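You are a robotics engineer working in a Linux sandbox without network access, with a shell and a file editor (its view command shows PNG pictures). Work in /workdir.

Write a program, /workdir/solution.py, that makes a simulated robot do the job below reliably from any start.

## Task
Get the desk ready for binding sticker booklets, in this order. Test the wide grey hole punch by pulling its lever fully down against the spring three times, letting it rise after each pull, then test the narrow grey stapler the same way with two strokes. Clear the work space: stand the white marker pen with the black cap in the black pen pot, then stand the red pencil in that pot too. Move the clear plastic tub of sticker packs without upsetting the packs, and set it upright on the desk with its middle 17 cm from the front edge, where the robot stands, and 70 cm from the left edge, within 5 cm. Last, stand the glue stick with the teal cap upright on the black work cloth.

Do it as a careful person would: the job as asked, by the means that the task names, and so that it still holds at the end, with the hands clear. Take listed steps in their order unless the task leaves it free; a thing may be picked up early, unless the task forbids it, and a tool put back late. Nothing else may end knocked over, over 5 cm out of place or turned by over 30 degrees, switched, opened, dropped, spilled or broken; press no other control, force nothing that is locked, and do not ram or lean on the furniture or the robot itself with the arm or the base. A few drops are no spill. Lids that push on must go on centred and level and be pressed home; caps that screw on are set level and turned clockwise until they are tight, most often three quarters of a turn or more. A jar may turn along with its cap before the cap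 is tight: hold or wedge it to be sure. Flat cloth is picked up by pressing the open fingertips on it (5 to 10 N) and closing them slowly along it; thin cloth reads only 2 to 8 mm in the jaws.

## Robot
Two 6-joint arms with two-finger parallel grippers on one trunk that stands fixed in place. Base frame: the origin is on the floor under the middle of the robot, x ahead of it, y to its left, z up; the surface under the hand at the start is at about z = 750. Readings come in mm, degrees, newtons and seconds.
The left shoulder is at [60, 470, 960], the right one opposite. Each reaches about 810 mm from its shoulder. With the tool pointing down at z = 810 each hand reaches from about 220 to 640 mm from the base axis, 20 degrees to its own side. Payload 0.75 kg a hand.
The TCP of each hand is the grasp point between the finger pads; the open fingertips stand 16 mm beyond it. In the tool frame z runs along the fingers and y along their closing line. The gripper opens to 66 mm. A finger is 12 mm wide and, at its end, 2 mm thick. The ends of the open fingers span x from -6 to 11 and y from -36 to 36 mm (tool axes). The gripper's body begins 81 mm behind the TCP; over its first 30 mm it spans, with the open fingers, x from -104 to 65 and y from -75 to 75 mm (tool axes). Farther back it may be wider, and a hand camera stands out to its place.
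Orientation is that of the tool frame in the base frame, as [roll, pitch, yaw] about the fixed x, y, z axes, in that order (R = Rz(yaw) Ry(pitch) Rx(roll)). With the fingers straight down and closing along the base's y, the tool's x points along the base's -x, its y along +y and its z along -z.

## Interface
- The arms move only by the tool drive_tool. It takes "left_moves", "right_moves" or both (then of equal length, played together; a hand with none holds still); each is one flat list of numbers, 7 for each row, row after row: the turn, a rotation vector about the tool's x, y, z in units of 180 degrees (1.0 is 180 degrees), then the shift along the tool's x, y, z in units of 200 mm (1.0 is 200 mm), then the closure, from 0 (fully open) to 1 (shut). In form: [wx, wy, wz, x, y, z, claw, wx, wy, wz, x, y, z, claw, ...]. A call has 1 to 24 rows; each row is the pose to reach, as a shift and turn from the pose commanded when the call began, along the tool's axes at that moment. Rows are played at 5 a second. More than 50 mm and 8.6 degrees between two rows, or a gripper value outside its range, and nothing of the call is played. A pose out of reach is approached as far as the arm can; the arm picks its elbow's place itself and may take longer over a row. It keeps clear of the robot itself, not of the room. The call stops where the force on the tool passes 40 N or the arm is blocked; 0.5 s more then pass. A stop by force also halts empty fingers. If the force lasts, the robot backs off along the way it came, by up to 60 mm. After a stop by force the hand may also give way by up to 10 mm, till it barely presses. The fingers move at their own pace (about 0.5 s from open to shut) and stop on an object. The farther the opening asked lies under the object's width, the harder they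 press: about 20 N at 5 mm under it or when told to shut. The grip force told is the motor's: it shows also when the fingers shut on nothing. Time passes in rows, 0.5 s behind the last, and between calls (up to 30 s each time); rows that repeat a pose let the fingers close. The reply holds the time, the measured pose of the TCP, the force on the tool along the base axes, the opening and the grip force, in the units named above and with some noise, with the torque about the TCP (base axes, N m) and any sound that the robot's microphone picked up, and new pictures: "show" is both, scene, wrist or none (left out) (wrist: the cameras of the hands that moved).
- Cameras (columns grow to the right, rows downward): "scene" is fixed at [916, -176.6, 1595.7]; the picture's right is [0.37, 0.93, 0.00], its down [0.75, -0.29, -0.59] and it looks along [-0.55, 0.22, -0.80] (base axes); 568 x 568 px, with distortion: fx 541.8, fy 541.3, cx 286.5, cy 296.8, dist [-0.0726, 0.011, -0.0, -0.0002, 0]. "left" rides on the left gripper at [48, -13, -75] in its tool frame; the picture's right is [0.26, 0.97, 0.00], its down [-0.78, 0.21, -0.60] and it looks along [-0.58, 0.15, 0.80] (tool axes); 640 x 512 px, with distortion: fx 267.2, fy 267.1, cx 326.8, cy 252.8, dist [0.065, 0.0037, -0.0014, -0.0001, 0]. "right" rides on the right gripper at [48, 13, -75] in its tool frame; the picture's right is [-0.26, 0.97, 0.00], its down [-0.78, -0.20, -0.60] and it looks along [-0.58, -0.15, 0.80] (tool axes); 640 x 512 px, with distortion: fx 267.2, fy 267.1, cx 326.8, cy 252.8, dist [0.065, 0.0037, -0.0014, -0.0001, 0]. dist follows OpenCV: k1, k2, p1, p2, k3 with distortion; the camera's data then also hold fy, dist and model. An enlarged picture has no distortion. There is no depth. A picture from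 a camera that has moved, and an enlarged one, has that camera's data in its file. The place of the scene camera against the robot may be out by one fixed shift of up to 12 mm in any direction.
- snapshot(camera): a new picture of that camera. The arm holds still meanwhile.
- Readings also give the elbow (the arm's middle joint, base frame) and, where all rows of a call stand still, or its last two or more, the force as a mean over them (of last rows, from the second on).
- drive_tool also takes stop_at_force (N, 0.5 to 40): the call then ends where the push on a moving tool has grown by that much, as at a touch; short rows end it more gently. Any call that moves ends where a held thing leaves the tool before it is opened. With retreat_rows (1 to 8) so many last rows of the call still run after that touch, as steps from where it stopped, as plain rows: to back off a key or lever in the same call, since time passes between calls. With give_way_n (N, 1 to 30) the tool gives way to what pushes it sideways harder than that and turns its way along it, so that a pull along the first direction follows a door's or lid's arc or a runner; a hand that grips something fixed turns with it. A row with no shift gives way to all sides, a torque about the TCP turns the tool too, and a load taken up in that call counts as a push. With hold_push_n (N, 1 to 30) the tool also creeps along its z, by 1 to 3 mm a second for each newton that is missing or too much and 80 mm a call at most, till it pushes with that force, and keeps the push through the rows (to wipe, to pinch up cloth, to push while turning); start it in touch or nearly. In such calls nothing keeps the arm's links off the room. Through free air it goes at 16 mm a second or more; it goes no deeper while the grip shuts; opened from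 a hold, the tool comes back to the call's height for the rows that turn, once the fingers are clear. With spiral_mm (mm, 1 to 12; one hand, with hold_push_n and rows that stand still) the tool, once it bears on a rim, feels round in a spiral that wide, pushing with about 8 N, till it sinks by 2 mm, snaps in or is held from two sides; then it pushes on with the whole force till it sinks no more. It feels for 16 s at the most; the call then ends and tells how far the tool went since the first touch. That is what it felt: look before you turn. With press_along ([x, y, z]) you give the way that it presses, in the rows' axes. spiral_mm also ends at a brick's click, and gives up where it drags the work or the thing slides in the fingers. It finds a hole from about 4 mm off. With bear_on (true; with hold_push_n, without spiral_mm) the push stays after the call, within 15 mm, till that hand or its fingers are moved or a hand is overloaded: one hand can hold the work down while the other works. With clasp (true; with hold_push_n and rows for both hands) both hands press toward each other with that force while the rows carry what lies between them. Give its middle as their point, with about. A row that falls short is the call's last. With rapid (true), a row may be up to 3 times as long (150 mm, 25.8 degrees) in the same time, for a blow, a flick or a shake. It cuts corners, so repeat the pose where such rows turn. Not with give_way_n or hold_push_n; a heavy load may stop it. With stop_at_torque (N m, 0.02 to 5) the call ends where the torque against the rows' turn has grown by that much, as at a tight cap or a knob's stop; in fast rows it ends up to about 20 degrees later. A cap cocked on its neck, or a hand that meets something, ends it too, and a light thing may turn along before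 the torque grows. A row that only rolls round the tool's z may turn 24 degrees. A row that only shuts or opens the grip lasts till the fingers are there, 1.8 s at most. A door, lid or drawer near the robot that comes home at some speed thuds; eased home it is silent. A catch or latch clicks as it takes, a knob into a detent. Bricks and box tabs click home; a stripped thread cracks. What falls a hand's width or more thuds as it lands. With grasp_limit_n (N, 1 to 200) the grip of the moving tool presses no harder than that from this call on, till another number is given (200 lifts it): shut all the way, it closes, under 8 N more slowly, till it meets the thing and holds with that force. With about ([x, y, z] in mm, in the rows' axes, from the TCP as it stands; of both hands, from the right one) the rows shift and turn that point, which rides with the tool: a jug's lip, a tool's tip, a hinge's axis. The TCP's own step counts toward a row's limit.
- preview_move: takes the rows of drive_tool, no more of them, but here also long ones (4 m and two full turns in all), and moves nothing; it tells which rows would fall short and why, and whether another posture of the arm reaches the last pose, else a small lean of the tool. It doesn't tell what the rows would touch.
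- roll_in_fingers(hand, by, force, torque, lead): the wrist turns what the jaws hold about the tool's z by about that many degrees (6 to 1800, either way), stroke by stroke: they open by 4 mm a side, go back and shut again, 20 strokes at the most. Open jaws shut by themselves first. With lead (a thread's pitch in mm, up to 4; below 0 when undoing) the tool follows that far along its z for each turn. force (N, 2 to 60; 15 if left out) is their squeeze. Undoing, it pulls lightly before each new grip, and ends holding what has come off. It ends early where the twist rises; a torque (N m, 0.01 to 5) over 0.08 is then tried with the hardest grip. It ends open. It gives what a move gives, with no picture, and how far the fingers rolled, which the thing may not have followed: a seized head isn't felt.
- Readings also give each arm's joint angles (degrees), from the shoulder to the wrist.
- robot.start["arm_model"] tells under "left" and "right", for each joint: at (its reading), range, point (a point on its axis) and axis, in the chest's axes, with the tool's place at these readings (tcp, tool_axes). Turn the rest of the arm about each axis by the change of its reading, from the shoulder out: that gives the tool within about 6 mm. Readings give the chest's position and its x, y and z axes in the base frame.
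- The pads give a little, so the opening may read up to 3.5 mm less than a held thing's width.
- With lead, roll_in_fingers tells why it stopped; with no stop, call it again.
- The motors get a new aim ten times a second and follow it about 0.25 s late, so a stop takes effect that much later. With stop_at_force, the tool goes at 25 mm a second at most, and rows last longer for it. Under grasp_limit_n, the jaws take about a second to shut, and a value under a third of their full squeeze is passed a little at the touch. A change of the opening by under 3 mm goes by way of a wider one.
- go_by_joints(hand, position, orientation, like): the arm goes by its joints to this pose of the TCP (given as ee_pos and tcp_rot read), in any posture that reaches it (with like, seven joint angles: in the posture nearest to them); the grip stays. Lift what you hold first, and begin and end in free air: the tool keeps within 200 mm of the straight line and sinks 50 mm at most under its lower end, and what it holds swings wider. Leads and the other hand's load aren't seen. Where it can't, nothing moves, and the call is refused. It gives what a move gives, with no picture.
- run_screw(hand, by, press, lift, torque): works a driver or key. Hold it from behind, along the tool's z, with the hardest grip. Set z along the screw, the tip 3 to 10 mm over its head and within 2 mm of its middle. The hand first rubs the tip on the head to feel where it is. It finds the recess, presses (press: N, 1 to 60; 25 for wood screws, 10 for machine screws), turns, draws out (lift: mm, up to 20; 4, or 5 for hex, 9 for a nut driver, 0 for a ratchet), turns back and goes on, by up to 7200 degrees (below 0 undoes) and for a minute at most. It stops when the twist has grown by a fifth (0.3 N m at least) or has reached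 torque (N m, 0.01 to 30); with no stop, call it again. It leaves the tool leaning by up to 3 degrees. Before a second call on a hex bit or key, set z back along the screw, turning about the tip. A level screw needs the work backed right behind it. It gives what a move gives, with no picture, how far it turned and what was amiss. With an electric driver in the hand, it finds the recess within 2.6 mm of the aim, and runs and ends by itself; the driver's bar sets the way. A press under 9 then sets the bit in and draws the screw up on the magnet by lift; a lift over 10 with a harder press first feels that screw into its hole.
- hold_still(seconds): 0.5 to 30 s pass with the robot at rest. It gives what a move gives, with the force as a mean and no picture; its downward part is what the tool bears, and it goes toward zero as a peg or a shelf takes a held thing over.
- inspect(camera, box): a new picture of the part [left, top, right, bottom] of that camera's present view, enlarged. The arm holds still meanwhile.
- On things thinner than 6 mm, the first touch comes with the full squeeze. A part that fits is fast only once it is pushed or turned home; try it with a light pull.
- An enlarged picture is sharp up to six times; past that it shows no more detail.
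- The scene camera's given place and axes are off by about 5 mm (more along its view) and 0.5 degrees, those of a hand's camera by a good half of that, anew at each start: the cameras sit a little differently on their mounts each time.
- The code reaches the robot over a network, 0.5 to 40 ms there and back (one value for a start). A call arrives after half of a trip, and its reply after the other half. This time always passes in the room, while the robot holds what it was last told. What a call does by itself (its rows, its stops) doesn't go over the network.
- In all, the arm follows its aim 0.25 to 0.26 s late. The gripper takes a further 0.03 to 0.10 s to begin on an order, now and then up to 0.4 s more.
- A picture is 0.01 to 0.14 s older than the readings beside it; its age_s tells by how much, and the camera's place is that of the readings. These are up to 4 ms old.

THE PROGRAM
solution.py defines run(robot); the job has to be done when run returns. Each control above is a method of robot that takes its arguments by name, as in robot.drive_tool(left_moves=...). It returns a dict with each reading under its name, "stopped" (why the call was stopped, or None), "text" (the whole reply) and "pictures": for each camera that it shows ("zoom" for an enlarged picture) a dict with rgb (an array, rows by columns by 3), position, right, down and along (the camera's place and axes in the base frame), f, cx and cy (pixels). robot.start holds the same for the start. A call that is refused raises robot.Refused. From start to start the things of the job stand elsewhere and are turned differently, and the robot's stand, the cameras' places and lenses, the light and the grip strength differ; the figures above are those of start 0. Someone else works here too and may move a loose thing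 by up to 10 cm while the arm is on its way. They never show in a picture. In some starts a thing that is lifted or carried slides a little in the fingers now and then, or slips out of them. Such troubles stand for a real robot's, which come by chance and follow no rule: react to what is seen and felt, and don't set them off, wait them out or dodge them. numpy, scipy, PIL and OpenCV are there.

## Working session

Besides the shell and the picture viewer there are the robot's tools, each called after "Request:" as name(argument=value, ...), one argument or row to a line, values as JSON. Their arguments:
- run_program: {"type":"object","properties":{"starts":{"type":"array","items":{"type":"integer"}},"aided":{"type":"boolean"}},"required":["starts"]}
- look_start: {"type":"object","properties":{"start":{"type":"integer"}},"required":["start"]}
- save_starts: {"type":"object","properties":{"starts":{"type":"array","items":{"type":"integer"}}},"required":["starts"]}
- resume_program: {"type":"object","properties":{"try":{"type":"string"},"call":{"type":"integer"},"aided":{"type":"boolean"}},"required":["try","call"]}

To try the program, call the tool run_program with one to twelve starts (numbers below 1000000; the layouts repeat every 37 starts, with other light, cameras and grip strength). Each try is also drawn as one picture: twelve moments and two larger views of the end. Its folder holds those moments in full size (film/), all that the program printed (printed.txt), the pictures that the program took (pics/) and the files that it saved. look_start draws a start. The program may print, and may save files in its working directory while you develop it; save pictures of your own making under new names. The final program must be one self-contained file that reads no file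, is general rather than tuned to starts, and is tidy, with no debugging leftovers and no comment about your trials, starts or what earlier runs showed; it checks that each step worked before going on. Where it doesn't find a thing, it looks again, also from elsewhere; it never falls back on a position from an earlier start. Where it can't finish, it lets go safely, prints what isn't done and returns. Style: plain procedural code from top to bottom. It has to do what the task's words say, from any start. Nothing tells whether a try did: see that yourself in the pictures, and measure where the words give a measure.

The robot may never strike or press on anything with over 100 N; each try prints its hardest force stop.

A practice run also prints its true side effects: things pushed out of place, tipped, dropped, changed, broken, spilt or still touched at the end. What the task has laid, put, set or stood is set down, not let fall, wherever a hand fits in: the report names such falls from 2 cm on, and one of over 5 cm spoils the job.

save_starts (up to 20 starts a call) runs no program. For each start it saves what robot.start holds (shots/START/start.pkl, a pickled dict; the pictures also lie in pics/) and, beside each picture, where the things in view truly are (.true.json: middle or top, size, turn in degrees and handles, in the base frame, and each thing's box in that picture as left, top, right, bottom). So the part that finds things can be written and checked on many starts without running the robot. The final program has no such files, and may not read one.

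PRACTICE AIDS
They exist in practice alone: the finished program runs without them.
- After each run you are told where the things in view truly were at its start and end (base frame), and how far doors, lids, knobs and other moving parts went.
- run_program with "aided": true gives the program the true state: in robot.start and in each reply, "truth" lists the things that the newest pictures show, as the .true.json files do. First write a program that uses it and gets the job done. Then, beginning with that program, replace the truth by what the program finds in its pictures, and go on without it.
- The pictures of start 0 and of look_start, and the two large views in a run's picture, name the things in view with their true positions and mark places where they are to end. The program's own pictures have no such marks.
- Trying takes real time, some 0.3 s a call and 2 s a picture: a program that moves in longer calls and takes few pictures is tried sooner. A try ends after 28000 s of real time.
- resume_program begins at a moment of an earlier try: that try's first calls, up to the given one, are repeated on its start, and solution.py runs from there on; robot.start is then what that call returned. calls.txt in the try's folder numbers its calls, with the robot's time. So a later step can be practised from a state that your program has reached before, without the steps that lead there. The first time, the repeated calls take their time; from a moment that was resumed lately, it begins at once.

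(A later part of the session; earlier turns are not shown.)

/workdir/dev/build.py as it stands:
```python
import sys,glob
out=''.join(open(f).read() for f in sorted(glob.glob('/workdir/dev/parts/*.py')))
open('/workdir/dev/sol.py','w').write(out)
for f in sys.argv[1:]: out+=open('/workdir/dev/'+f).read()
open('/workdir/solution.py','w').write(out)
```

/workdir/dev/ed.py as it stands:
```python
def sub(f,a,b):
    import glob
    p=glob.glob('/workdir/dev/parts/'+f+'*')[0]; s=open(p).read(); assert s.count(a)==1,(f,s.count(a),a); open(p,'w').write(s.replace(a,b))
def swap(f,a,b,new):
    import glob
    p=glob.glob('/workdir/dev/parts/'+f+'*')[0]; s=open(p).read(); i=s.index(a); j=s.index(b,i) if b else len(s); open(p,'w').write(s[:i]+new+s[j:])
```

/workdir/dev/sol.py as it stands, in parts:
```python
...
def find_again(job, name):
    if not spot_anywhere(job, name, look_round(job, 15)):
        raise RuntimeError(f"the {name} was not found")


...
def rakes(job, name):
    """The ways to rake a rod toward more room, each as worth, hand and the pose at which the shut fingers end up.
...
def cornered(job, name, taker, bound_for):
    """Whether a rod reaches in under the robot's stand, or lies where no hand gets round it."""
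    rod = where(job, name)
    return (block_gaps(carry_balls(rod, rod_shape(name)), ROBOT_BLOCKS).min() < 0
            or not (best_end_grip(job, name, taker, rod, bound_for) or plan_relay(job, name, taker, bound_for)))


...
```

View /workdir/runs/031_start143/film.png

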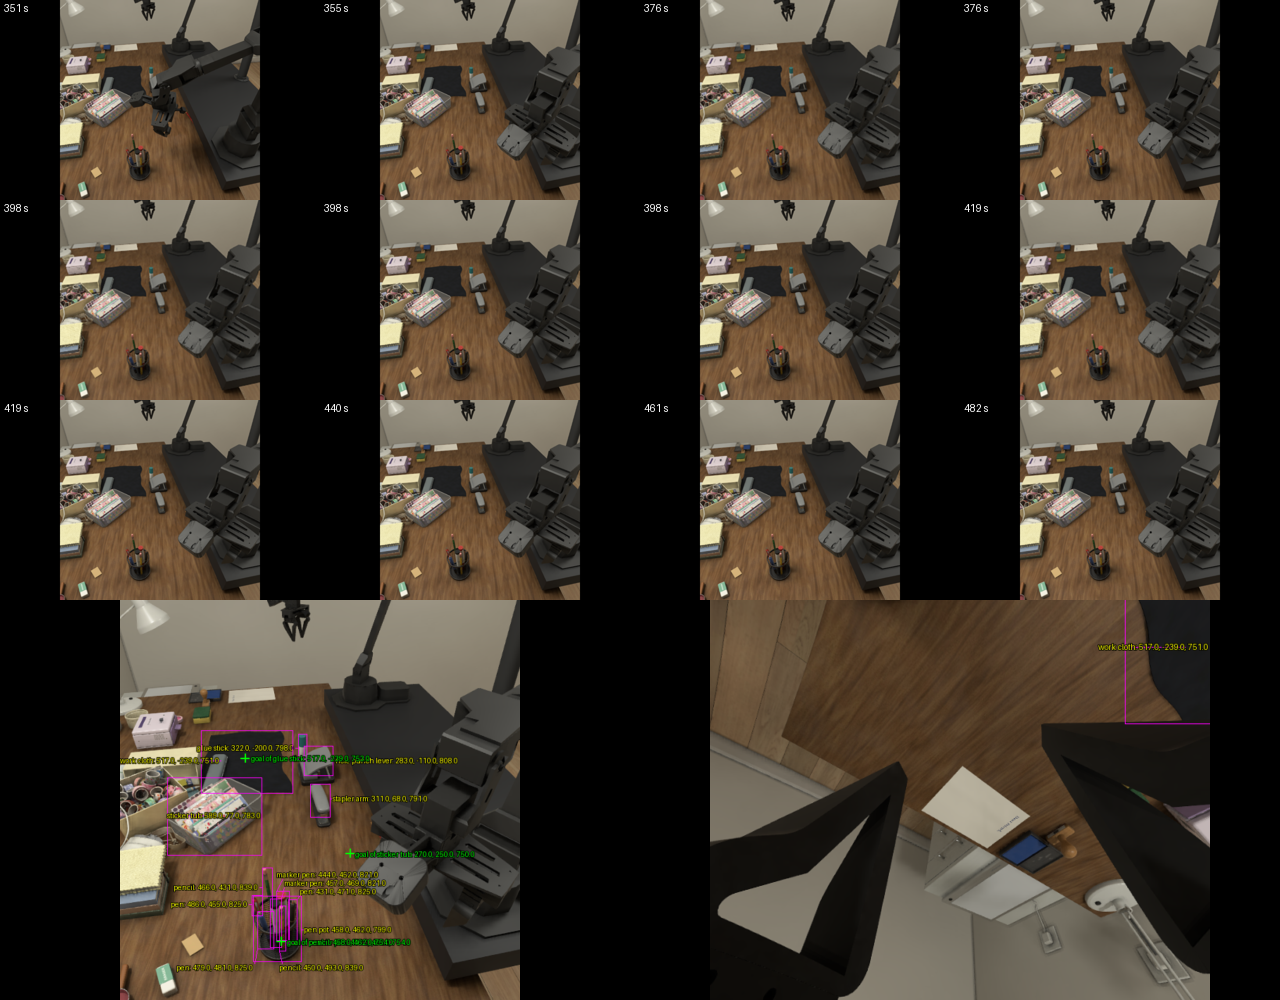

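```bash
cd /workdir/dev; head -20 ../runs/031_start143/out.txt | cut -c1-220; cat res.py | cut -c1-300; cat parts/50_finding.py parts/55_survey.py
```

```text
[2] fit ['pencil'] [102.  78. 754.] 177 [0.15, 0.15, 0.15, 0.0, 0.0]
[3] fit ['tub'] [591.6  76.8 750. ] 45 [0.48, 0.32, 0.28, 0.48, 0.48]
[8] fit ['pen pot'] [455.8 465.1 750. ] 0 [0.96, 0.58, 0.49, 0.96]
[8] top red marker [-13.8  -9.  137. ] [ -0.    0.  -57.3] 1.07
[8] pen yellow 105 0.76
[8] pen blue 45 0.55
[8] pen red 342 0.66
[8] pen green 285 0.78
[8] pen dark 153 0.77
[8] Trouble: no hand gets at the pencil.
[8] 
[12] fit ['pencil'] [171.2 202.8 754. ] -88 [0.15, 0.15, 0.15, 0.0, 0.0]
[13] fit ['tub'] [591.6  76.8 750. ] -135 [0.48, 0.33, 0.35, 0.48, 0.48]
[18] fit ['pen pot'] [455.8 465.  750. ] 0 [0.95, 0.95, 0.48, 0.95]
[18] top red marker [-13.6  -8.5 137.1] [ -0.3  -0.  -57.3] 1.1
[18] pen yellow 105 0.8
[18] pen blue 42 0.56
[18] pen red 339 0.59
[18] pen green 285 0.8
[18] pen dark 153 0.81


def survey(job):
    set_errors(job,np.array([0.25044900143646637, -0.14538273655882086, -0.10816532748851496, 1.5856318757293248, 5.7926444096195215, -6.013181899691409, 0.855451176157304, 0.11221888059622062, 0.5086062403640262, -3.655664566693817, -0.09296780921131102, 2.82993446393873, 0.11184666726542095, -0.03
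    for n,p in {'hole punch': [[-1.0, 1.2246467991473532e-16, 0.0, 290.0], [-1.2246467991473532e-16, -1.0, 0.0, -110.0], [0.0, 0.0, 1.0, 750.0], [0.0, 0.0, 0.0, 1.0]], 'stapler': [[6.123233995736766e-17, -1.0, 0.0, 310.0], [1.0, 6.123233995736766e-17, 0.0, 70.0], [0.0, 0.0, 1.0, 750.0], [0.0, 0.0, 0
    for h,p in {'left': [[-0.8291962790256208, -0.5555157840935019, 0.06193338738553618, 285.16274636639645], [-0.5578458218821536, 0.8294362780652722, -0.02904306522826082, 620.3000716510405], [-0.03523591716827778, -0.058631683006802486, -0.9976576346067323, 1058.862911384956], [0.0, 0.0, 0.0, 1.0
    note(job,'pencil',frame((171.7,202.9,754),turn_z(-87)))
_nj=new_job
def new_job(robot):
    job=_nj(robot); survey(job); return job
STEPS[:]=STEPS[4:]


# ------------------------------------------------------------------------------------------ finding things

WORK_SPACE = (470, 0), (300, 660)


def sleeve(start, end, radius, count=6, around=8):
    """Points on a cylinder round the x axis."""
    angles = np.arange(count * around) * 2 * np.pi * (1 + 1 / (count * around)) / around
    return np.c_[np.linspace(start, end, len(angles)), radius * np.cos(angles), radius * np.sin(angles)]


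def flanks(start, end, radius):
    xs = np.arange(start, end, 4.0)
    return np.c_[xs, np.full(len(xs), radius)]


def outline(length, width, rounding, z, count=48):
    """Points round a level rectangle with these half sides, widened all round by the rounding."""
    angles = np.radians(np.arange(0, 360, 5) + 2.5)
    ways = np.c_[np.cos(angles), np.sin(angles)]
    corners = np.sign(ways) * [length, width] + rounding * ways
    corners = np.r_[corners, corners[:1]]
    along = np.r_[0, np.cumsum(np.linalg.norm(np.diff(corners, axis=0), axis=1))]
    spots = np.linspace(0, along[-1], count, endpoint=False)
    return np.c_[np.interp(spots, along, corners[:, 0]), np.interp(spots, along, corners[:, 1]), np.full(count, z)]


def sloped(points, rise):
    return points + points[:, :1] * rise * UP


def resting(height, yaws):
    return [frame((0, 0, DESK + height), turn_z(yaw)) for yaw in yaws]


def stapler_ends(beyond):
    return sloped(np.array([[x, y, 46] for x in (-71.5 - beyond, 69 + beyond) for y in range(-8, 9, 4)]), 0.1)


# A look is a list of (colour, weight, points in the thing's own frame). Rods lie along their x axis, and the
# levers rise toward +x. A footprint is the half length, half width, rounding and height of the thing as an obstacle,
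# "rests" are its ways of lying on the desk, and "least" is the fit from which on it counts as seen. A rod is gripped
# at its "insets" from either end, with the fingertips "tip_height" over the desk.
KINDS = {
    "hole punch": {
        "look": [("light", 0.8, sloped(outline(39, 47, 4, 52, 40), 0.38)),
                 ("light", 0.2, sloped(outline(15, 22, 6, 56, 12), 0.38)),
                 ("light", -0.8, sloped(outline(47, 55, 5, 52, 40), 0.38)),
                 ("wood", -0.3, outline(42, 47, 6, 6, 32)), ("wood", 0.3, outline(48, 53, 10, 3, 32))],
        "rests": resting(0, range(0, 360, 10)), "footprint": (46, 51, 7, 76), "least": 0.6,
        "handle": (37, 0, 72), "stroke": 18.5},
    "stapler": {
        "look": [("light", 0.5, sloped(outline(59.5, 7, 6, 46, 60), 0.1)), ("light", 0.5, stapler_ends(-3)),
                 ("light", -0.5, sloped(outline(60.5, 7, 15, 46, 60), 0.1)), ("light", -0.5, stapler_ends(3)),
                 ("wood", -0.3, outline(66, 10, 6, 5, 32)), ("wood", 0.3, outline(70, 14, 12, 3, 32))],
        "rests": resting(0, range(0, 360, 6)), "footprint": (66, 10, 10, 60), "least": 0.55,
        "handle": (40, 0, 58), "stroke": 14.5},
    "marker": {
        "look": [("white", 0.7, sleeve(-15, 58, 5)), ("white", -0.5, sleeve(-15, 58, 14)),
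                 ("white", -0.3, np.r_[sleeve(-32, -19, 4, 2), sleeve(62, 75, 4, 2)]),
                 ("dark", 0.45, np.r_[sleeve(-65, -20, 6, 4), sleeve(62, 66, 6, 1)]),
                 ("dark", -0.3, np.r_[sleeve(-65, -20, 14, 4), sleeve(-76, -70, 5, 1), sleeve(70, 76, 5, 1)]),
                 ("dark", -0.2, sleeve(78, 102, 4, 2)), ("wood", -0.5, sleeve(-62, -22, 4, 4))],
        "rests": resting(9, range(0, 360, 6)), "footprint": (60, 0, 10, 19), "least": 0.42,
        "length": 135.0, "radius": 9.0, "insets": {1: 8, -1: 10}, "tip_height": 1.0, "best_lean": 55, "good_grip": 60,
        "pot_lean": 0.0, "flanks": np.r_[flanks(-63, -20, 8.8), flanks(-15, 64, 8.3)],
        "held_look": [("dark", 0.6, np.r_[sleeve(-65, -20, 6, 4), sleeve(62, 66, 6, 1)]),
                      ("dark", -0.3, np.r_[sleeve(-65, -20, 14, 4), sleeve(-80, -72, 5, 1), sleeve(72, 80, 5, 1)]),
                      ("dark", -0.2, np.r_[sleeve(-13, -5, 5, 2), sleeve(48, 56, 5, 2)]),
                      ("wood", -0.4, sleeve(-15, 58, 5)), ("light", 0.2, sleeve(-15, 58, 5))]},
    "pencil": {
        "look": [("red", 1.0, sleeve(-67, 62, 2)), ("red", -0.6, sleeve(-67, 62, 7)),
                 ("red", -0.3, np.r_[sleeve(-84, -71, 1.5, 2), sleeve(65, 75, 1.5, 2)]),
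                 ("wood", -0.15, sleeve(65, 85, 2, 2)), ("wood", 0.15, sleeve(-92, -72, 2, 2))],
        "rests": resting(4, range(0, 360, 3)), "footprint": (82, 0, 5, 9), "least": 0.6,
        "length": 172.0, "radius": 4.0, "insets": {1: 16, -1: 27}, "tip_height": -1.0, "best_lean": 42,
        "good_grip": 33, "pot_lean": 3.5, "flanks": flanks(-67, 62, 3.7)},
    "glue stick": {
        "look": [("teal", 0.7, sleeve(10, 44, 8)), ("teal", -0.4, sleeve(10, 44, 19)),
                 ("teal", -0.2, np.r_[sleeve(-20, -4, 4, 2), sleeve(56, 70, 4, 2)]),
                 ("light", 0.3, sleeve(-46, 0, 8)), ("light", -0.15, sleeve(-46, 0, 19))],
        "rests": [frame((0, 0, DESK + 48.5), turn_y(-90))] + resting(12.5, range(0, 360, 10)),
        "footprint": (37, 0, 13, 26), "least": 0.35,
        "length": 97.0, "radius": 12.5, "insets": {1: 22}, "tip_height": 2.0, "best_lean": 45, "good_grip": 30},
    "pen pot": {
        "look": [("dark", 0.5, np.r_[outline(0, 0, 36, 4, 24), outline(0, 0, 22, 4, 12)]),
                 ("dark", -0.5, outline(0, 0, 46, 3)), ("wood", -0.3, outline(0, 0, 38, 4)),
                 ("wood", 0.3, outline(0, 0, 46, 3)), ("wood", -0.8, outline(0, 0, 40, 96)),
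                 ("wood", 0.8, outline(0, 0, 46, 96))],
        "rests": resting(0, [0]), "footprint": (0, 0, 45, 176), "least": 0.48},
    "tub": {
        "look": [("bright", 1.5, outline(89, 53.5, 19, 65, 80)), ("bright", -0.75, outline(89, 53.5, 25, 65, 80)),
                 ("bright", -0.75, outline(89, 53.5, 13, 65, 80)),
                 ("wood", -0.3, outline(80, 45, 15, 62)), ("wood", 0.3, outline(89, 53.5, 30, 62))],
        "rests": resting(0, range(0, 180, 3)), "footprint": (89, 53.5, 21, 72), "least": 0.35},
    "desk corner": {
        "look": [("wood", 1.0, np.array([[x, -y, 0] for a in range(15, 135, 10) for x, y in ((a, 8), (8, a))])),
                 ("wood", -1.0, np.array([[x, -y, 0] for a in range(-5, 135, 10) for x, y in ((a, -8), (-8, a))]))],
        "rests": resting(0, [0]), "least": 0.72},
}


def likeness(views, look_of, poses):
    """How well the pictures show this look at each of the poses."""
    total = 0
    for colour, weight, points in look_of:
        placed = np.einsum("nij,kj->nki", poses[:, :3, :3], points) + poses[:, None, :3, 3]
        values, counts = gather(views, colour, placed)
        total = total + weight * values.mean(1) / np.maximum(np.minimum(counts, 1).mean(1), 0.6)
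    return total


def sharpness(views, profile, poses):
    """How clearly the colour changes across the outline of a rod, given as rows of x and radius, at each pose."""
    axis, total, count = poses[:, None, :3, 0], 0, 0
    middles = poses[:, None, :3, 3] + profile[:, :1] * axis
    for view in views:
        across = unit(np.cross(axis, middles - view["eye"][:3, 3]))
        for side in (across, -across):
            inner, outer = (project(view, middles + (profile[:, 1:] + step) * side) for step in (-0.9, 0.9))
            change = sample(view["logs"], inner) - sample(view["logs"], outer)
            shown = sample(view["open"], outer)
            total = total + (shown * np.tanh(np.linalg.norm(change, axis=-1) / 0.6)).sum(1)
            count = count + shown.sum(1)
    return total / np.maximum(count, len(profile))


def refine(worth, pose, spread, rounds=7):
    """Move a pose to where it is worth most. The spread is a turn and a shift along the base's axes."""
    chance, mean, spread = np.random.default_rng(0), np.zeros(6), np.array(spread, float)

    def varied(steps):
        poses = np.tile(pose, (len(steps), 1, 1))
        poses[:, :3, :3] = Rotation.from_rotvec(steps[:, :3], degrees=True).as_matrix() @ pose[:3, :3]
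        poses[:, :3, 3] += steps[:, 3:]
        return poses

    for _ in range(rounds):
        steps = mean + spread * chance.standard_normal((60 * np.count_nonzero(spread), 6))
        best = steps[np.argsort(-worth(varied(steps)))[:len(steps) // 9]]
        mean, spread = best.mean(0), 0.75 * best.std(0) + 0.25 * spread
    return varied(mean[None])[0], worth(varied(mean[None]))[0]


def settle_on_desk(views, kind, pose):
    turning = 3.0 if len(kind["rests"]) > 1 and not stands(pose) else 0.0
    return refine(partial(likeness, views, kind["look"]), pose, (0, 0, turning, 4, 4, 0))


def search(views, kind, middle, half):
    """A few rough resting poses, within a rectangle of the desk, at which the pictures may show a thing."""
    step, border = 3.0, 48
    xs, ys = (np.arange(m - h - border * step, m + h + border * step, step) for m, h in zip(middle, half))
    layers, best, rests = {}, -9.0, 0
    for k, rest in enumerate(kind["rests"]):
        total = np.zeros((len(xs) - 2 * border, len(ys) - 2 * border), np.float32)
        for colour, weight, points in kind["look"]:
            for i, j, level in np.round(place(rest, points) / [step, step, 2 * step]).astype(int):
                if (colour, level) not in layers:
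                    layers[colour, level] = gather(views, colour, level_grid(xs, ys, level * 2 * step))[0]
                total += weight / len(points) * layers[colour, level][border + i:i - border or None,
                                                                      border + j:j - border or None]
        best, rests = np.maximum(best, total), np.where(total > best, k, rests)
    found = []
    for _ in range(3):
        i, j = np.unravel_index(best.argmax(), best.shape)
        found.append(shifted(kind["rests"][rests[i, j]], [xs[i + border], ys[j + border], 0]))
        best[max(i - 6, 0):i + 7, max(j - 6, 0):j + 7] = -9
    return found


def best_fit(views, kind, middle, half, rough_views=None, before=None):
    """The resting pose at which the pictures show a thing, or None. A pose near the one before is preferred."""
    def worth(pose, fit):
        if before is None:
            return fit
        turn, shift = difference(before, pose)
        flipped = np.linalg.norm(turn) > 100 and kind is not KINDS["tub"]
        return fit - 0.08 * (np.linalg.norm(shift) > 12) - 0.12 * flipped

    guesses = search(rough_views or views, kind, middle, half) + ([] if before is None else [before])
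    fits = [settle_on_desk(views, kind, pose) for pose in guesses]
    if len(kind["rests"]) > 1:
        pose = max(fits, key=lambda found: found[1])[0]
        fits.append(settle_on_desk(views, kind, frame(pose[:3, 3], turn_z(180) @ pose[:3, :3])))
    pose, fit = max(fits, key=lambda found: worth(*found))
    TRACE("fit", [n for n in KINDS if KINDS[n] is kind], pose[:3, 3], round(heading(pose[:2, 0])), [round(float(f), 2) for _, f in fits])
    return pose if fit > kind["least"] else None


def stands(pose):
    return pose[2, 0] > 0.7


def note(job, name, pose):
    """Remember where a thing rests. The tub's y axis is kept toward the wall that faced the robot at first."""
    kind = KINDS[name]
    if name == "tub":
        pose = pose if pose[:3, 1] @ job["tub_front"] > 0 else pose @ frame(axes=turn_z(180))
        job["tub_front"] = pose[:3, 1]
    *shape, height = (0, 0, kind["radius"], kind["length"]) if stands(pose) else kind["footprint"]
    job["things"][name] = {"pose": pose, "block": (*pose[:2, 3], heading(pose[:2, 0]), *shape, DESK + height)}


def spot(job, name, views, rough_views=None, anywhere=False):
    """Search the pictures for a thing, round its last place or all over the work space, and note where it is."""
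    before = None if anywhere else where(job, name)
    area = WORK_SPACE if anywhere else (before[:2, 3], (125, 125))
    pose = best_fit(views, KINDS[name], *area, rough_views, before)
    if pose is not None:
        note(job, name, pose)
    return pose is not None


def where(job, name):
    return job["things"][name]["pose"]


# -------------------------------------------------------------------------------------------------- survey

PARKED = {"left": frame((280, 625, 1050), pointing(35, 0, 0)), "right": frame((280, -625, 1050), pointing(-35, 0, 0))}
# Tool poses to look from: the position, then the fingers' azimuth, lean and roll.
LOOKOUTS = {
    "left": [((330, 470, 1040), (80, 55, 155)), ((520, 330, 1060), (0, 45, 165)), ((470, 60, 1040), (-45, 40, 155)),
             ((330, 330, 980), (-30, 10, 110)), ((340, 130, 1000), (-45, 20, 0)), ((330, 330, 980), (0, 0, 0)),
             ((380, 200, 1000), (0, 10, -100))],
    "right": [((350, -330, 980), (0, 0, -90)), ((400, -300, 1000), (10, 20, 0)), ((300, -200, 960), (50, 0, 0)),
              ((330, -120, 980), (45, 10, 100)), ((380, -150, 1030), (70, 55, 160)),
              ((480, -300, 1040), (20, 45, 150))]}
CORNER_LOOKOUTS = [((380, 200, 1000), (0, 10, -100)), ((330, 400, 1000), (10, 15, -80)),
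                   ((300, 600, 1000), (20, 15, -80))]
ON_DESK = ["hole punch", "stapler", "marker", "pencil", "pen pot", "tub", "glue stick"]


def park(job, *hands):
    for hand in hands:
        if np.linalg.norm(difference(true_pose(job, hand), PARKED[hand])[1]) > 30:
            travel(job, hand, PARKED[hand])


def look_round(job, rise=0):
    """A scene picture with the arms out of the way, and the pictures that the hands take on a round each."""
    job["keep_out"].append(UNSURVEYED)
    try:
        park(job, *SIDE)
        views = [look(job, "scene")]
        for hand in SIDE:
            open_fingers(job, hand)
            for position, orientation in LOOKOUTS[hand]:
                travel(job, hand, frame(position + rise * UP, pointing(*orientation)))
                views.append(look(job, hand))
            park(job, hand)
    finally:
        job["keep_out"].pop()
    return views


def find_tub_goal(job, views):
    """Where the tub is to stand, measured from the front left corner of the desk."""
    outward = [view for view in views if view["camera"] == "left" and view["eye"][1, 2] > 0.4]
    corner = best_fit(outward, KINDS["desk corner"], (150, 900), (200, 330)) if outward else None
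    for position, orientation in CORNER_LOOKOUTS:
        if corner is None:
            travel(job, "left", frame(position, pointing(*orientation)))
            corner = best_fit([look(job, "left")], KINDS["desk corner"], (150, 900), (200, 330))
    if corner is None:
        raise RuntimeError("the desk's edges were not found")
    return corner[:3, 3] + [170, -700, 0]


def survey(job):
    """Calibrate the arms and the cameras, find the things and measure the desk."""
    views = look_round(job)
    if not calibrate(job, views[0], views[1:]):
        views += look_round(job, 30)[1:]
        if not calibrate(job, views[0], views[1:]):
            raise RuntimeError("the cameras could not be calibrated")
    job["things"] = {}
    for name in ON_DESK:
        if not spot_anywhere(job, name, views):
            find_again(job, name)
    behind_tub = where(job, "tub") @ frame((0, -185, 0))
    job["keep_out"] = [(*behind_tub[:2, 3], heading(behind_tub[:2, 0]), 220, 100, 0, DESK + 110)]
    job["tub_goal"] = find_tub_goal(job, views)


def spot_anywhere(job, name, views):
    """Search the pictures of a round for a thing, going first by the scene picture and then by all of them."""
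    return any(spot(job, name, views, rough_views, anywhere=True) for rough_views in (views[:1], views))


def find_again(job, name):
    if not spot_anywhere(job, name, look_round(job, 15)):
        raise RuntimeError(f"the {name} was not found")


def nearest_hand(job, name):
    return min(SIDE, key=lambda hand: np.linalg.norm(shoulder(hand) - where(job, name)[:3, 3]))


def refresh(job):
    """Take the hands out of the way and note where the things stand now, as far as the scene camera shows them."""
    park(job, *SIDE)
    scene = look(job, "scene")
    for name in list(job["things"]):
        pose, fit = settle_on_desk([scene], KINDS[name], where(job, name))
        if fit < KINDS[name]["least"] or np.linalg.norm(pose[:3, 3] - where(job, name)[:3, 3]) > 10:
            spot(job, name, [view for view in [zoom(job, "scene", pose[:3, 3], 220)] if view is not None] or [scene])


def close_views(job, hand, point, radius):
    return [view for view in (look(job, hand), zoom(job, "scene", point, radius)) if view is not None]


def same_place(a, b, slack=1.0):
    turn, shift = difference(a, b)
    return np.linalg.norm(shift) < 9 * slack and np.linalg.norm(turn) < 7 * slack


def approach(job, name, plan, height):
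    """Hover over a thing and look, until it lies where it was expected. Gives the hand and its pose at the thing.

    A thing that does not show from there is sought on a round, and counts as seen if that finds it in the same place.
    """
    confirmed = False
    for slack in (1, 1, 1.3, 1.6, 2, 2.5):
        before = where(job, name)
        hand, pose = plan(job, name)
        park(job, OTHER[hand])
        open_fingers(job, hand)
        travel(job, hand, tool_at(hand, above(hand, pose, height)))
        if not spot(job, name, close_views(job, hand, before[:3, 3], 170)) and not confirmed:
            find_again(job, name)
            confirmed = same_place(before, where(job, name), 1.5)
        elif same_place(before, where(job, name), slack):
            return hand, where(job, name) @ np.linalg.inv(before) @ pose
    raise RuntimeError(f"the {name} does not stay in its place")


def last_look(job, name, hand):
    """Make sure, just before a thing is touched, that it does not show clearly better somewhere else.

    The hand now hides a part of it, which leaves its place along its length less sure.
    """
    before = where(job, name)
    views = close_views(job, hand, before[:3, 3], 170)
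    spot(job, name, views)
    old_fit, new_fit = likeness(views, KINDS[name]["look"], np.array([before, where(job, name)]))
    turn, shift = difference(before, where(job, name))
    TRACE("last look", name, turn, shift, round(float(old_fit), 2), round(float(new_fit), 2))
    if new_fit > old_fit + 0.15 and (np.linalg.norm(shift / [18, 9, 9]) > 1 or np.linalg.norm(turn) > 7):
        raise RuntimeError(f"the {name} has been moved")
    note(job, name, before)


def first_of(options, name):
    """The hand and the pose of the best of these ways to get at a thing."""
    if not options:
        raise RuntimeError(f"no hand gets at the {name}")
    return options[0][1:]


def room_at(job, hand, pose, opening, *ignored):
    """How far the hand stays from the desk (but for its fingers) and the things; very little if out of reach."""
    joints = reach_joints(hand, pose)
    if joints is None:
        return -99.0
    balls = arm_balls(hand, joints, opening)
    return min(block_gaps(balls, blocks_but(job, *ignored)).min(), over_desk(balls[2 * len(FINGER_BALLS):]))


def ease(hand, pose):
    """How many degrees the joints stay from their limits and from a stretch at which friction reads as a push."""
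    joints = solve_joints(hand, pose)
    return min((joints - JOINT_LOW).min(), (JOINT_HIGH - joints).min(), joints[2] - STRETCHED)
```

```bash
cd /workdir/dev; cat parts/20_clearance.py parts/30_motion.py parts/40_pictures.py
```

```text
# ----------------------------------------------------------------------------------------------- clearance

# Spheres (x, y, z, radius) in the tool's frame. A finger's y counts outward from its pad.
FINGER_BALLS = np.array([[2.5 + side * spread, radius, 16 - depth, radius] for side in (-1, 1)
                         for depth, radius, spread in ((2.5, 2.5, 6), (8, 3.5, 5), (15, 5, 5), (24, 7, 5.5),
                                                       (35, 9.5, 6), (49, 12.5, 7), (68, 15, 8))])
HAND_BALLS = np.array([[x, y, -96, 20] for x in (-12, 12) for y in (-56, -28, 0, 28, 56)]
                      + [[50, 13, -86, 15], [50, -13, -86, 15], [28, 0, -108, 18], [-45, 0, -110, 24],
                         [-86, 10, -114, 27], [-86, -10, -114, 27], [0, 0, -130, 36], [0, 0, -165, 32],
                         [0, 0, -200, 34]], float)
STAND_FRONT, STAND_SIDE = 165, 592
# Upright blocks: x, y, yaw, half length, half width, rounding added all round, height of the top.
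ROBOT_BLOCKS = np.array([(0, 0, 0, STAND_FRONT - 20, STAND_SIDE - 20, 20, 835), (60, 470, 0, 0, 0, 85, 985),
                         (60, -470, 0, 0, 0, 85, 985)])
UNSURVEYED = (620, 100, 0, 210, 500, 0, DESK + 180)


def carry_balls(pose, balls):
    return np.c_[place(pose, balls[:, :3]), balls[:, 3]]


def finger_balls(opening):
    one = FINGER_BALLS + [0, opening / 2, 0, 0]
    return np.r_[one, one * [1, -1, 1, 1]]


def rod_balls(a, b, radius):
    count = int(np.linalg.norm(np.subtract(b, a)) / radius / 1.5) + 2
    return np.c_[np.linspace(a, b, count), np.full(count, radius)]


def arm_balls(hand, joints, opening):
    """Spheres round the fingers, the hand and the forearm."""
    pose = tool_at(hand, joints)
    forearm = rod_balls(pose[:3, 3] - HAND_LENGTH * pose[:3, 2], elbow(hand, joints), 36)
    return np.r_[carry_balls(pose, np.r_[finger_balls(opening), HAND_BALLS]), forearm]


def block_gaps(balls, blocks):
    """How far each sphere stays from the nearest block."""
    x, y, yaw, length, width, rounding, top = np.array(blocks, float).T[:, :, None]
    dx, dy, c, s = balls[:, 0] - x, balls[:, 1] - y, np.cos(np.radians(yaw)), np.sin(np.radians(yaw))
    aside = np.hypot(np.maximum(np.abs(c * dx + s * dy) - length, 0), np.maximum(np.abs(c * dy - s * dx) - width, 0))
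    aside, over = aside - rounding, balls[:, 2] - top
    outside = np.hypot(np.maximum(aside, 0), np.maximum(over, 0)) + np.minimum(np.maximum(aside, over), 0)
    return outside.min(0) - balls[:, 3]


def ball_gap(a, b):
    return (np.linalg.norm(a[:, None, :3] - b[None, :, :3], axis=-1) - a[:, None, 3] - b[None, :, 3]).min()


def over_desk(balls):
    return (balls[:, 2] - balls[:, 3]).min() - DESK


def blocks_but(job, *names):
    """The robot's stand, with a berth round it, and the things on the desk as last seen, without the named ones."""
    things = [thing["block"] for name, thing in job["things"].items() if name not in names]
    return [*(ROBOT_BLOCKS + job["berth"] * np.array([0, 0, 0, 0, 0, 1, 1])), *job["keep_out"], *things]


def way_gaps(job, hand, way, load=None):
    """The clearance of the arm and its load from the desk, the things and the other arm along a way."""
    other = arm_balls(OTHER[hand], true_joints(job, OTHER[hand]), FULL_OPENING) + [0, 0, 0, 20]
    blocks, gaps = blocks_but(job), []
    for joints in way:
        balls = arm_balls(hand, joints, opening_of(job, hand))
        if load is not None:
            balls = np.r_[balls, carry_balls(tool_at(hand, joints), load)]
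        gaps.append(min(block_gaps(balls, blocks).min(), over_desk(balls), ball_gap(balls, other)))
    return np.array(gaps)


# -------------------------------------------------------------------------------------------------- motion

STICTION = np.array([0.1, 0.75, 0.3, 0.12, 0.2, 0.22])
SOFTNESS = np.array([0.2, 0.2, 0.2, 0.65, 0.65, 0.65])  # degrees that each joint yields to one newton metre
TOUCH = 13.0  # newtons: more than friction alone shows while the tool goes down


def new_job(robot):
    """All that the program knows: the latest reading, the calibration, the things' places and what is in hand."""
    job = {"robot": robot, "reading": robot.start, "things": {}, "scene_error": np.zeros(6), "wood": {},
           "last_view": {}, "grip": None, "keep_out": [UNSURVEYED], "berth": 13.0, "tub_front": np.array([-1.0, 0, 0]),
           "strokes": {}, "held_end": {}, "potted": set(), "before": {}, "contents": {}}
    for hand in SIDE:
        job[hand] = {"aim": read_pose(job, hand), "closure": 0.0, "direction": np.zeros(6),
                     "lag": {1: -STICTION, -1: STICTION}, "weight": 0.0,
                     "offsets": np.zeros(6), "mount_error": np.zeros(6), "base_error": np.zeros(3)}
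    return job


def read_pose(job, hand):
    axes = Rotation.from_euler("xyz", job["reading"][hand + "_tcp_rot"], degrees=True).as_matrix()
    return frame(job["reading"][hand + "_ee_pos"], axes)


def read_joints(job, hand):
    return solve_joints(hand, read_pose(job, hand))


def as_true(job, hand, joints):
    """The joint angles of a faultless arm that would stand where this arm does when it reads these."""
    return solve_joints(hand, shifted(tool_at(hand, joints + job[hand]["offsets"]), job[hand]["base_error"]))


def as_read(job, hand, joints):
    return solve_joints(hand, shifted(tool_at(hand, joints), -job[hand]["base_error"])) - job[hand]["offsets"]


def true_joints(job, hand):
    return as_true(job, hand, read_joints(job, hand))


def true_pose(job, hand):
    return tool_at(hand, true_joints(job, hand))


def opening_of(job, hand):
    return job["reading"][hand + "_gripper_width"]


def play(job, hand, aims, **options):
    """Command these tool poses, in rows and calls of the allowed size. Gives why it was stopped, or None."""
    arm = job[hand]
    poses = [pose for a, b in zip([arm["aim"]] + aims, aims) for pose in between(a, b, 48, 8.3)]
    calls = -(-len(poses) // 24)
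    for part in np.array_split(np.array(poses), calls):
        rows = []
        for pose in part:
            turn, shift = difference(arm["aim"], pose)
            rows += [*(turn / 180), *(shift / 200), arm["closure"]]
        job["reading"] = job["robot"].drive_tool(**{hand + "_moves": [float(v) for v in rows]}, **options)
        arm["aim"] = part[-1]
        if job["reading"]["stopped"]:
            arm["aim"], arm["direction"] = read_pose(job, hand), np.zeros(6)
            arm["lag"] = {1: -STICTION, -1: STICTION}
            return job["reading"]["stopped"]
        if "out of reach" in job["reading"]["text"]:
            lag = np.where(arm["direction"] > 0, arm["lag"][1], arm["lag"][-1])
            arm["aim"] = tool_at(hand, read_joints(job, hand) - lag)
            job["berth"] = job["berth"] + 5 * ("robot's body" in job["reading"]["text"])
            return "out of reach"
    return None


def yielding(hand, joints):
    """How far the joints give way to one newton that pushes the tool up."""
    rises = [tool_at(hand, joints + step)[2, 3] - tool_at(hand, joints)[2, 3] for step in np.eye(6)]
    return SOFTNESS * np.degrees(rises) / 1000


def follow(job, hand, way, learn=True, push=0.0, **options):
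    """Drive along true joint angles, aiming each joint ahead by the lag that friction gives it in its direction.

    The aim also leads by what it takes to bear the weight in the hand, and to end up pressing down with the push.
    """
    arm = job[hand]
    before = read_joints(job, hand)
    way = np.array([as_read(job, hand, joints) for joints in way])
    way = np.r_[way[:-1], [0.3 * way[-2] + 0.7 * way[-1]], way[-1:]]
    leads = [(arm["weight"] - push * k / (len(way) - 1)) * yielding(hand, joints) for k, joints in enumerate(way)]
    lag, aims = before - solve_joints(hand, arm["aim"]) + leads[0], []
    for k in range(1, len(way)):
        step = way[k] - way[k - 1]
        arm["direction"] = np.where(np.abs(step) > 0.012, np.sign(step), arm["direction"])
        lag = np.where(np.abs(step) > 0.012, np.where(step > 0, arm["lag"][1], arm["lag"][-1]), lag)
        if k == 1:
            aims.append(way[0] - lag + leads[0])
        aims.append(way[k] - lag + leads[k])
    stopped = play(job, hand, [tool_at(hand, joints) for joints in aims + aims[-1:]], **options)
    if learn and not stopped:
        now = read_joints(job, hand)
        stuck = (np.abs(now - before) < 0.03) & (np.abs(way[-1] - now) > 0.08)
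        seen = np.clip(now - aims[-1] + leads[-1] - 0.12 * stuck * arm["direction"], -3.5, 3.5)
        lags = {sign: np.where(arm["direction"] == sign, seen, arm["lag"][sign]) for sign in (1, -1)}
        width = np.clip(lags[-1] - lags[1], 0.5 * STICTION, 2.8 * STICTION + 0.2)
        arm["lag"] = {1: np.where(arm["direction"] < 0, lags[-1] - width, lags[1]),
                      -1: np.where(arm["direction"] < 0, lags[-1], lags[1] + width)}
    return stopped


def settle(job, hand, goal, within):
    """Correct the tool until it truly lies this near the goal. It gives up where something holds the tool back."""
    lag, last_miss = job[hand]["lag"], np.inf
    for _ in range(6):
        turn, miss = (np.linalg.norm(part) for part in difference(true_pose(job, hand), goal))
        if miss < within and turn < within / 2:
            return
        held_back = miss > max(7, 0.8 * last_miss) or bearing(job, hand) > TOUCH
        if held_back or follow(job, hand, [true_joints(job, hand), solve_joints(hand, goal)]):
            job[hand]["lag"] = lag
            return
        last_miss = miss


def move(job, hand, goal, within=None, step=20.0, **options):
    """Move the tool along a straight line."""
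    way = straight_way(hand, [true_pose(job, hand), goal], step)
    if way is None:
        way = joint_way(true_joints(job, hand), solve_joints(hand, goal))
    stopped = follow(job, hand, way, **options)
    if within and not stopped:
        settle(job, hand, goal, within)
    return stopped


def above(hand, pose, height):
    """The joint angles for the pose raised by this much, drawn in toward the shoulder as far as need be."""
    inward = unit((shoulder(hand) - pose[:3, 3]) * [1, 1, 0])
    for back in range(0, int(height) + 1, 20):
        joints = reach_joints(hand, shifted(pose, height * UP + back * inward))
        if joints is not None:
            return joints
    return solve_joints(hand, pose)


def travel(job, hand, goal, load=None, within=None):
    """Go to a pose through free air, as low as keeps the arm and its load clear of everything."""
    start, end, best = true_joints(job, hand), solve_joints(hand, goal), None
    heights = (0, 40, 90, 150, 220, 300)
    for first, last in sorted(((a, b) for a in heights for b in heights), key=sum):
        corners = [start, above(hand, tool_at(hand, start), first), above(hand, goal, last), end]
        way = [start] + [q for a, b in zip(corners, corners[1:]) if np.abs(a - b).max() > 1e-3
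                         for q in joint_way(a, b)[1:]] + [end]
        gaps = way_gaps(job, hand, way, load)
        along = np.r_[0, np.cumsum(np.abs(np.diff(way, axis=0)).max(1))]
        wanted = np.minimum(30, np.minimum(gaps[0] - 3 + along / 2, gaps[-1] - 3 + (along[-1] - along) / 2))
        shortfall = (wanted - gaps).max()
        if best is None or shortfall < best[0]:
            best = shortfall, way[:-1] if len(way) > 2 else way
        if shortfall <= 0:
            break
    if best[0] > 22:
        raise RuntimeError(f"the {hand} arm has no clear way")
    if follow(job, hand, best[1]):
        raise RuntimeError(f"the {hand} arm was stopped on its way")
    if within:
        settle(job, hand, goal, within)


def bearing(job, hand):
    """The upward force on the tool, with the joints' friction in it."""
    return job["reading"][hand + "_ft_force"][2]


def ease_off(job, hand):
    """Where the tool presses down harder than a touch, raise its aim by as much."""
    if bearing(job, hand) > TOUCH:
        aim = solve_joints(hand, job[hand]["aim"])
        play(job, hand, [tool_at(hand, aim + (bearing(job, hand) - TOUCH + 3) * yielding(hand, aim))] * 2)


def touch_down(job, hand, goal):
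    """Lower the tool in short steps until it is at the goal or bears on something."""
    for pose in between(true_pose(job, hand), goal, 7, 5):
        if bearing(job, hand) > TOUCH or move(job, hand, pose, step=3.0, learn=False):
            break
    ease_off(job, hand)


def set_fingers(job, hand, opening):
    """Open or shut the fingers; a stop halts them, so they are then told again."""
    job[hand]["closure"] = float(np.clip(1 - opening / FULL_OPENING, 0, 1))
    if play(job, hand, [job[hand]["aim"]] * 3):
        play(job, hand, [job[hand]["aim"]] * 3)


def open_fingers(job, hand):
    """Open the fingers fully, which also takes them out of their camera's view."""
    if opening_of(job, hand) < FULL_OPENING - 5:
        set_fingers(job, hand, FULL_OPENING)


# ------------------------------------------------------------------------------------------------ pictures

WOOD_TINT = np.float32([0.29, 0.36])  # the logarithms of red over green and of green over blue
BRIGHTEST = np.log(255 + 6)


def eye_pose(job, view):
    """The calibrated pose of the camera that took a picture."""
    if view["camera"] == "scene":
        return view["told_eye"] @ twist(job["scene_error"])
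    hand, arm = view["camera"], job[view["camera"]]
    mount = np.linalg.inv(tool_at(hand, view["joints"][hand])) @ view["told_eye"]
    tool = shifted(tool_at(hand, view["joints"][hand] + arm["offsets"]), arm["base_error"])
    return tool @ mount @ twist(arm["mount_error"])


def make_view(job, camera, picture):
    view = {"camera": camera, "rgb": np.asarray(picture["rgb"]),
            "lens": np.array([[picture["f"], 0, picture["cx"]], [0, picture.get("fy", picture["f"]), picture["cy"]],
                              [0, 0, 1]]),
            "dist": np.array(picture.get("dist", np.zeros(5)), float),
            "told_eye": frame(picture["position"], Rotation.from_matrix(
                np.transpose([picture["right"], picture["down"], picture["along"]])).as_matrix()),
            "joints": {hand: read_joints(job, hand) for hand in SIDE},
            "openings": {hand: opening_of(job, hand) for hand in SIDE}}
    view["eye"] = eye_pose(job, view)
    view["open"] = unblocked(job, view)
    view["logs"] = np.log(cv2.GaussianBlur(np.float32(view["rgb"]), (0, 0), 0.6) + 6)
    view["colours"] = colour_maps(job, view)
    return view


def look(job, camera):
    view = make_view(job, camera, job["robot"].snapshot(camera=camera)["pictures"][camera])
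    job["last_view"][camera] = view
    return view


def zoom(job, camera, point, radius):
    """An enlarged picture of the surroundings of a point; None if the camera does not see it."""
    last = job["last_view"][camera]
    height, width = last["rgb"].shape[:2]
    (u, v), depth = project(last, point), (point - last["eye"][:3, 3]) @ last["eye"][:3, 2]
    if depth < 50 or not (0 < u < width and 0 < v < height):
        return None
    half = int(np.clip(last["lens"][0, 0] * radius / depth, height / 12, height / 2 - 2))
    u, v = int(np.clip(u, half, width - half)), int(np.clip(v, half, height - half))
    reply = job["robot"].inspect(camera=camera, box=[u - half, v - half, u + half, v + half])
    return make_view(job, camera, reply["pictures"]["zoom"])


def project(view, points):
    """The pixels of points in the base frame; points behind the camera fall far outside the picture."""
    x, y, z = np.moveaxis((np.asarray(points, float) - view["eye"][:3, 3]) @ view["eye"][:3, :3], -1, 0)
    k1, k2, p1, p2, _ = view["dist"]
    ahead = z > 0.35 * np.hypot(x, y)
    x, y = x / np.where(ahead, z, 1e9), y / np.where(ahead, z, 1e9)
    r2 = x * x + y * y
    scale = 1 + k1 * r2 + k2 * r2 * r2
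    u = view["lens"][0, 0] * (x * scale + 2 * p1 * x * y + p2 * (r2 + 2 * x * x)) + view["lens"][0, 2]
    v = view["lens"][1, 1] * (y * scale + p1 * (r2 + 2 * y * y) + 2 * p2 * x * y) + view["lens"][1, 2]
    return np.where(ahead[..., None], np.stack([u, v], -1), -9999)


def sample(image, pixels):
    grid = np.float32(pixels if pixels.ndim == 3 else pixels[None])
    values = cv2.remap(image, grid[..., 0], grid[..., 1], cv2.INTER_LINEAR)
    return values if pixels.ndim == 3 else values[0]


def level_grid(xs, ys, z):
    return np.stack(np.broadcast_arrays(xs[:, None], ys[None, :], z), -1).astype(float)


def ramp(values, low, high):
    return np.clip((values - low) / (high - low), 0, 1)


def wood_in(job, view, tones):
    """The tint and the level of the desk's wood in a picture. A camera's first guess is taken in front of the robot."""
    if view["camera"] not in job["wood"]:
        pixels = project(view, level_grid(np.arange(200, 480, 8), np.arange(-500, 700, 8), DESK))
        job["wood"][view["camera"]] = np.median(sample(tones, pixels)[sample(view["open"], pixels) > 0], axis=0)
    for spread in (0.14, 0.1):
        like = (np.abs(tones - job["wood"][view["camera"]]) < [spread, spread, 0.9]).all(-1) & (view["open"] > 0)
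        if like.mean() > 0.05:
            job["wood"][view["camera"]] = np.median(tones[like], axis=0)
    return job["wood"][view["camera"]]


def colour_maps(job, view):
    """How much each pixel is of each colour, from 0 to 255, judged against the desk's wood in the same picture."""
    tones = view["logs"] @ np.float32([[1, 0, 1 / 3], [-1, 1, 1 / 3], [0, -1, 1 / 3]])
    wood = wood_in(job, view, tones)
    (a, b, level), white = np.moveaxis(tones - wood, -1, 0), min(0.65, 0.7 * (BRIGHTEST - wood[2]))
    greyness = -(a * WOOD_TINT[0] + b * WOOD_TINT[1]) / (WOOD_TINT @ WOOD_TINT)
    redness = (a * WOOD_TINT[1] - b * WOOD_TINT[0]) / np.linalg.norm(WOOD_TINT)
    grey = ramp(greyness, 0.45, 0.8) * ramp(greyness, 1.7, 1.35) * ramp(np.abs(redness), 0.25, 0.15)
    maps = {"wood": ramp(greyness, 0.7, 0.35) * ramp(greyness, -0.8, -0.5) * ramp(np.abs(redness), 0.2, 0.1),
            "light": grey * ramp(level, -0.15, 0.25), "white": grey * ramp(level, 0.3 * white, white),
            "dark": np.maximum(grey * ramp(level, 0.0, -0.4), ramp(level, -0.9, -1.3)),
            "red": ramp(redness, 0.12, 0.35) * ramp(greyness, 0.9, 0.6),
            "bright": ramp(level, -0.1, 1.5 * white) * ramp(greyness, 0.3, 0.7),
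            "teal": ramp(a, -0.55, -0.85) * ramp(np.abs(b + 0.36), 0.3, 0.18), "blue": ramp(b, -0.6, -0.85),
            "green": ramp(a, -0.4, -0.55) * ramp(b, -0.2, 0), "yellow": ramp(b, 0.3, 0.6) * ramp(a, -0.4, -0.25)}
    return {name: np.uint8(255.5 * image) for name, image in maps.items()}


def unblocked(job, view):
    """1 where a picture shows neither the arms nor the camera's own fingers."""
    mask = np.ones(view["rgb"].shape[:2], np.uint8)
    for hand in SIDE:
        joints, opening = as_true(job, hand, view["joints"][hand]), view["openings"][hand]
        if hand == view["camera"]:
            wedge = np.array([[x * half, opening / 2 + y, z] for x in (-1, 1) for z, half, reach in
                              ((19, 9, 6), (-20, 14, 26), (-38, 18, 60), (-72, 24, 70)) for y in (-3, reach)])
            for sign in (-1, 1):
                rays = place(np.linalg.inv(view["eye"]) @ tool_at(hand, joints), wedge * [1, sign, 1])
                pixels = rays[:, :2] / np.maximum(rays[:, 2:], 2) * view["lens"][0, 0] + view["lens"][:2, 2]
                cv2.fillConvexPoly(mask, cv2.convexHull(np.int32(np.clip(pixels, -2e4, 2e4))), 0)
        else:
            balls = np.r_[arm_balls(hand, joints, opening), rod_balls(shoulder(hand), elbow(hand, joints), 36)]
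            depths = (balls[:, :3] - view["eye"][:3, 3]) @ view["eye"][:3, 2]
            for pixel, radius, depth in zip(project(view, balls[:, :3]), balls[:, 3], depths):
                if pixel[0] > -9000:
                    cv2.circle(mask, np.int32(pixel), int(view["lens"][0, 0] * (1.2 * radius + 2) / depth), 0, -1)
    return mask


def gather(views, colour, points):
    """The mean colour value of points over the views that show them, and how many views do."""
    total, count = 0, 0
    clear_of_stand = (points[..., 0] > STAND_FRONT) | (np.abs(points[..., 1]) > STAND_SIDE)
    for view in views:
        pixels = project(view, points)
        shown = np.float32(sample(view["open"], pixels) * clear_of_stand)
        total, count = total + shown * sample(view["colours"][colour], pixels), count + shown
    return total / 255 / np.maximum(count, 1), count


# --------------------------------------------------------------------------------------------- calibration

GRAIN_STEP = 1.5
GRAIN_XS, GRAIN_YS = np.arange(80, 900, GRAIN_STEP), np.arange(-850, 950, GRAIN_STEP)


def grain(view):
    """The desk's grain seen from above, and where the picture shows it."""
    pixels = project(view, level_grid(GRAIN_XS, GRAIN_YS, DESK))
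    wood = cv2.erode(np.float32(sample(view["colours"]["wood"] * view["open"], pixels) > 178), np.ones((3, 3)))
    level = sample(view["logs"].mean(-1), pixels)
    mean = cv2.GaussianBlur(level * wood, (0, 0), 4) / (cv2.GaussianBlur(wood, (0, 0), 4) + 1e-3)
    return cv2.GaussianBlur(np.clip(level - mean, -0.15, 0.15) * wood, (0, 0), 0.7), wood


def sight_lines(view, points):
    return unit(place(np.linalg.inv(view["eye"]), points))


def match_grain(scene, view, reach):
    """Pairs of sight lines, of the scene camera and of a hand's camera, to the same spots of the grain."""
    (known, known_wood), (seen, seen_wood), half = grain(scene), grain(view), 14
    margin, size = half + reach, (2 * half + 1, 2 * half + 1)
    usable = (cv2.blur(seen_wood, size) > 0.85) & (cv2.blur(known_wood, size) > 0.5)
    spots = np.argwhere(usable[margin:-margin - 1:9, margin:-margin - 1:9]) * 9 + margin
    pairs = []
    for i, j in np.random.default_rng(0).permutation(spots)[:150]:
        fit = cv2.matchTemplate(known[i - margin:i + margin + 1, j - margin:j + margin + 1],
                                seen[i - half:i + half + 1, j - half:j + half + 1], cv2.TM_CCOEFF_NORMED)
        _, peak, _, (c, r) = cv2.minMaxLoc(fit)
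        if peak > 0.65 and 0 < r < 2 * reach and 0 < c < 2 * reach:
            low, high = np.array([fit[r - 1, c], fit[r, c - 1]]), np.array([fit[r + 1, c], fit[r, c + 1]])
            shift = np.array([r, c]) - reach + 0.5 * (low - high) / (low - 2 * peak + high - 1e-9)
            point = np.array([GRAIN_XS[i], GRAIN_YS[j], DESK])
            pairs.append([point + np.r_[shift * GRAIN_STEP, 0], point])
    pairs = np.reshape(pairs, (-1, 2, 3))
    return sight_lines(scene, pairs[:, 0]), sight_lines(view, pairs[:, 1])


def set_errors(job, errors):
    job["scene_error"] = errors[:6]
    for hand, own in zip(SIDE, np.split(errors[6:], 2)):
        job[hand]["offsets"], job[hand]["mount_error"], job[hand]["base_error"] = np.split(own, [6, 12])


def mismatch(job, scene, view, pairs):
    """By how many thousandths of a radian the hand camera's sight lines miss the spots."""
    eye = eye_pose(job, scene)
    rays = pairs[0] @ eye[:3, :3].T
    spots = eye[:3, 3] + rays * (DESK - eye[2, 3]) / rays[:, 2:]
    return 1000 * (unit(place(np.linalg.inv(eye_pose(job, view)), spots)) - pairs[1])


def calibrate(job, scene, views):
    """Fit the joints' offsets and the cameras' errors so that all pictures agree on the desk's grain."""
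    spread = np.r_[0.5, 0.5, 0.5, 11, 11, 11,
                   np.tile([1, 0.5, 0.6, 3.5, 2, 2.5, 0.3, 0.3, 0.3, 2.5, 2.5, 3.5, 4, 4, 3], 2)]

    def residuals(errors, matches, scale):
        set_errors(job, errors * spread)
        misses = [mismatch(job, scene, view, pairs) / scale for view, pairs in matches]
        return np.concatenate([(miss / (1 + (miss ** 2).sum(1, keepdims=True)) ** 0.42).ravel() * 0.5
                               for miss in misses] + [errors])

    errors = np.zeros(len(spread))
    for reach, scales in ((45, (60, 15, 5)), (12, (8, 2.5)), (4, (2,))):
        matches = [(view, match_grain(scene, view, reach)) for view in views]
        for scale in scales:
            errors = least_squares(residuals, errors, args=(matches, scale), max_nfev=25, ftol=1e-4).x
        set_errors(job, errors * spread)
        for view in [scene] + views:
            view["eye"] = eye_pose(job, view)
    for view in [scene] + views:
        view["open"] = unblocked(job, view)
    agreed = [view["camera"] for view, pairs in matches
              if (np.linalg.norm(mismatch(job, scene, view, pairs), axis=1) < 5).sum() >= 15]
    return all(agreed.count(hand) >= 3 for hand in SIDE)
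```

```bash
cd /workdir/dev; cat parts/90_run.py; cat > /tmp/e.py <<'E'
from ed import sub
sub('70','''    for _ in range(2):
        if cornered(job, name, taker, bound_for) and rakes(job, name):
''','''    if cornered(job, name, taker, bound_for) and not rakes(job, name):
        find_again(job, name)
    for _ in range(2):
        if cornered(job, name, taker, bound_for) and rakes(job, name):
''')
E
PYTHONPATH=. python3 /tmp/e.py; python3 build.py res.py logger.py
```

```text
# ------------------------------------------------------------------------------------------------- the job

STEPS = [("finding the things", survey, ()),
         ("testing the hole punch", test_lever, ("hole punch", 3)),
         ("testing the stapler", test_lever, ("stapler", 2)),
         ("standing the marker in the pen pot", stand_in_pot, ("marker",)),
         ("standing the pencil in the pen pot", stand_in_pot, ("pencil",)),
         ("moving the tub", move_tub, ()),
         ("standing the glue stick on the cloth", stand_glue, ())]
ATTEMPTS = 6


def attempt(job, step, *arguments):
    """Carry out a step. True if it worked; otherwise say what went wrong."""
    try:
        step(job, *arguments)
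        return True
    except Exception as trouble:
        print(f"Trouble: {trouble}.")
        TRACE(*([] if isinstance(trouble, RuntimeError) else ["CRASH", __import__("traceback").format_exc()]))
        return False


def run(robot):
    job = new_job(robot)
    for number, (_, step, arguments) in enumerate(STEPS):
        for _ in range(ATTEMPTS):
            if attempt(job, let_go) and attempt(job, refresh) and attempt(job, step, *arguments):
                break
        else:
            attempt(job, let_go)
            print("Not done: " + ", ".join(text for text, _, _ in STEPS[number:]) + ".")
            return
    attempt(job, let_go)
    print("All done.")
```

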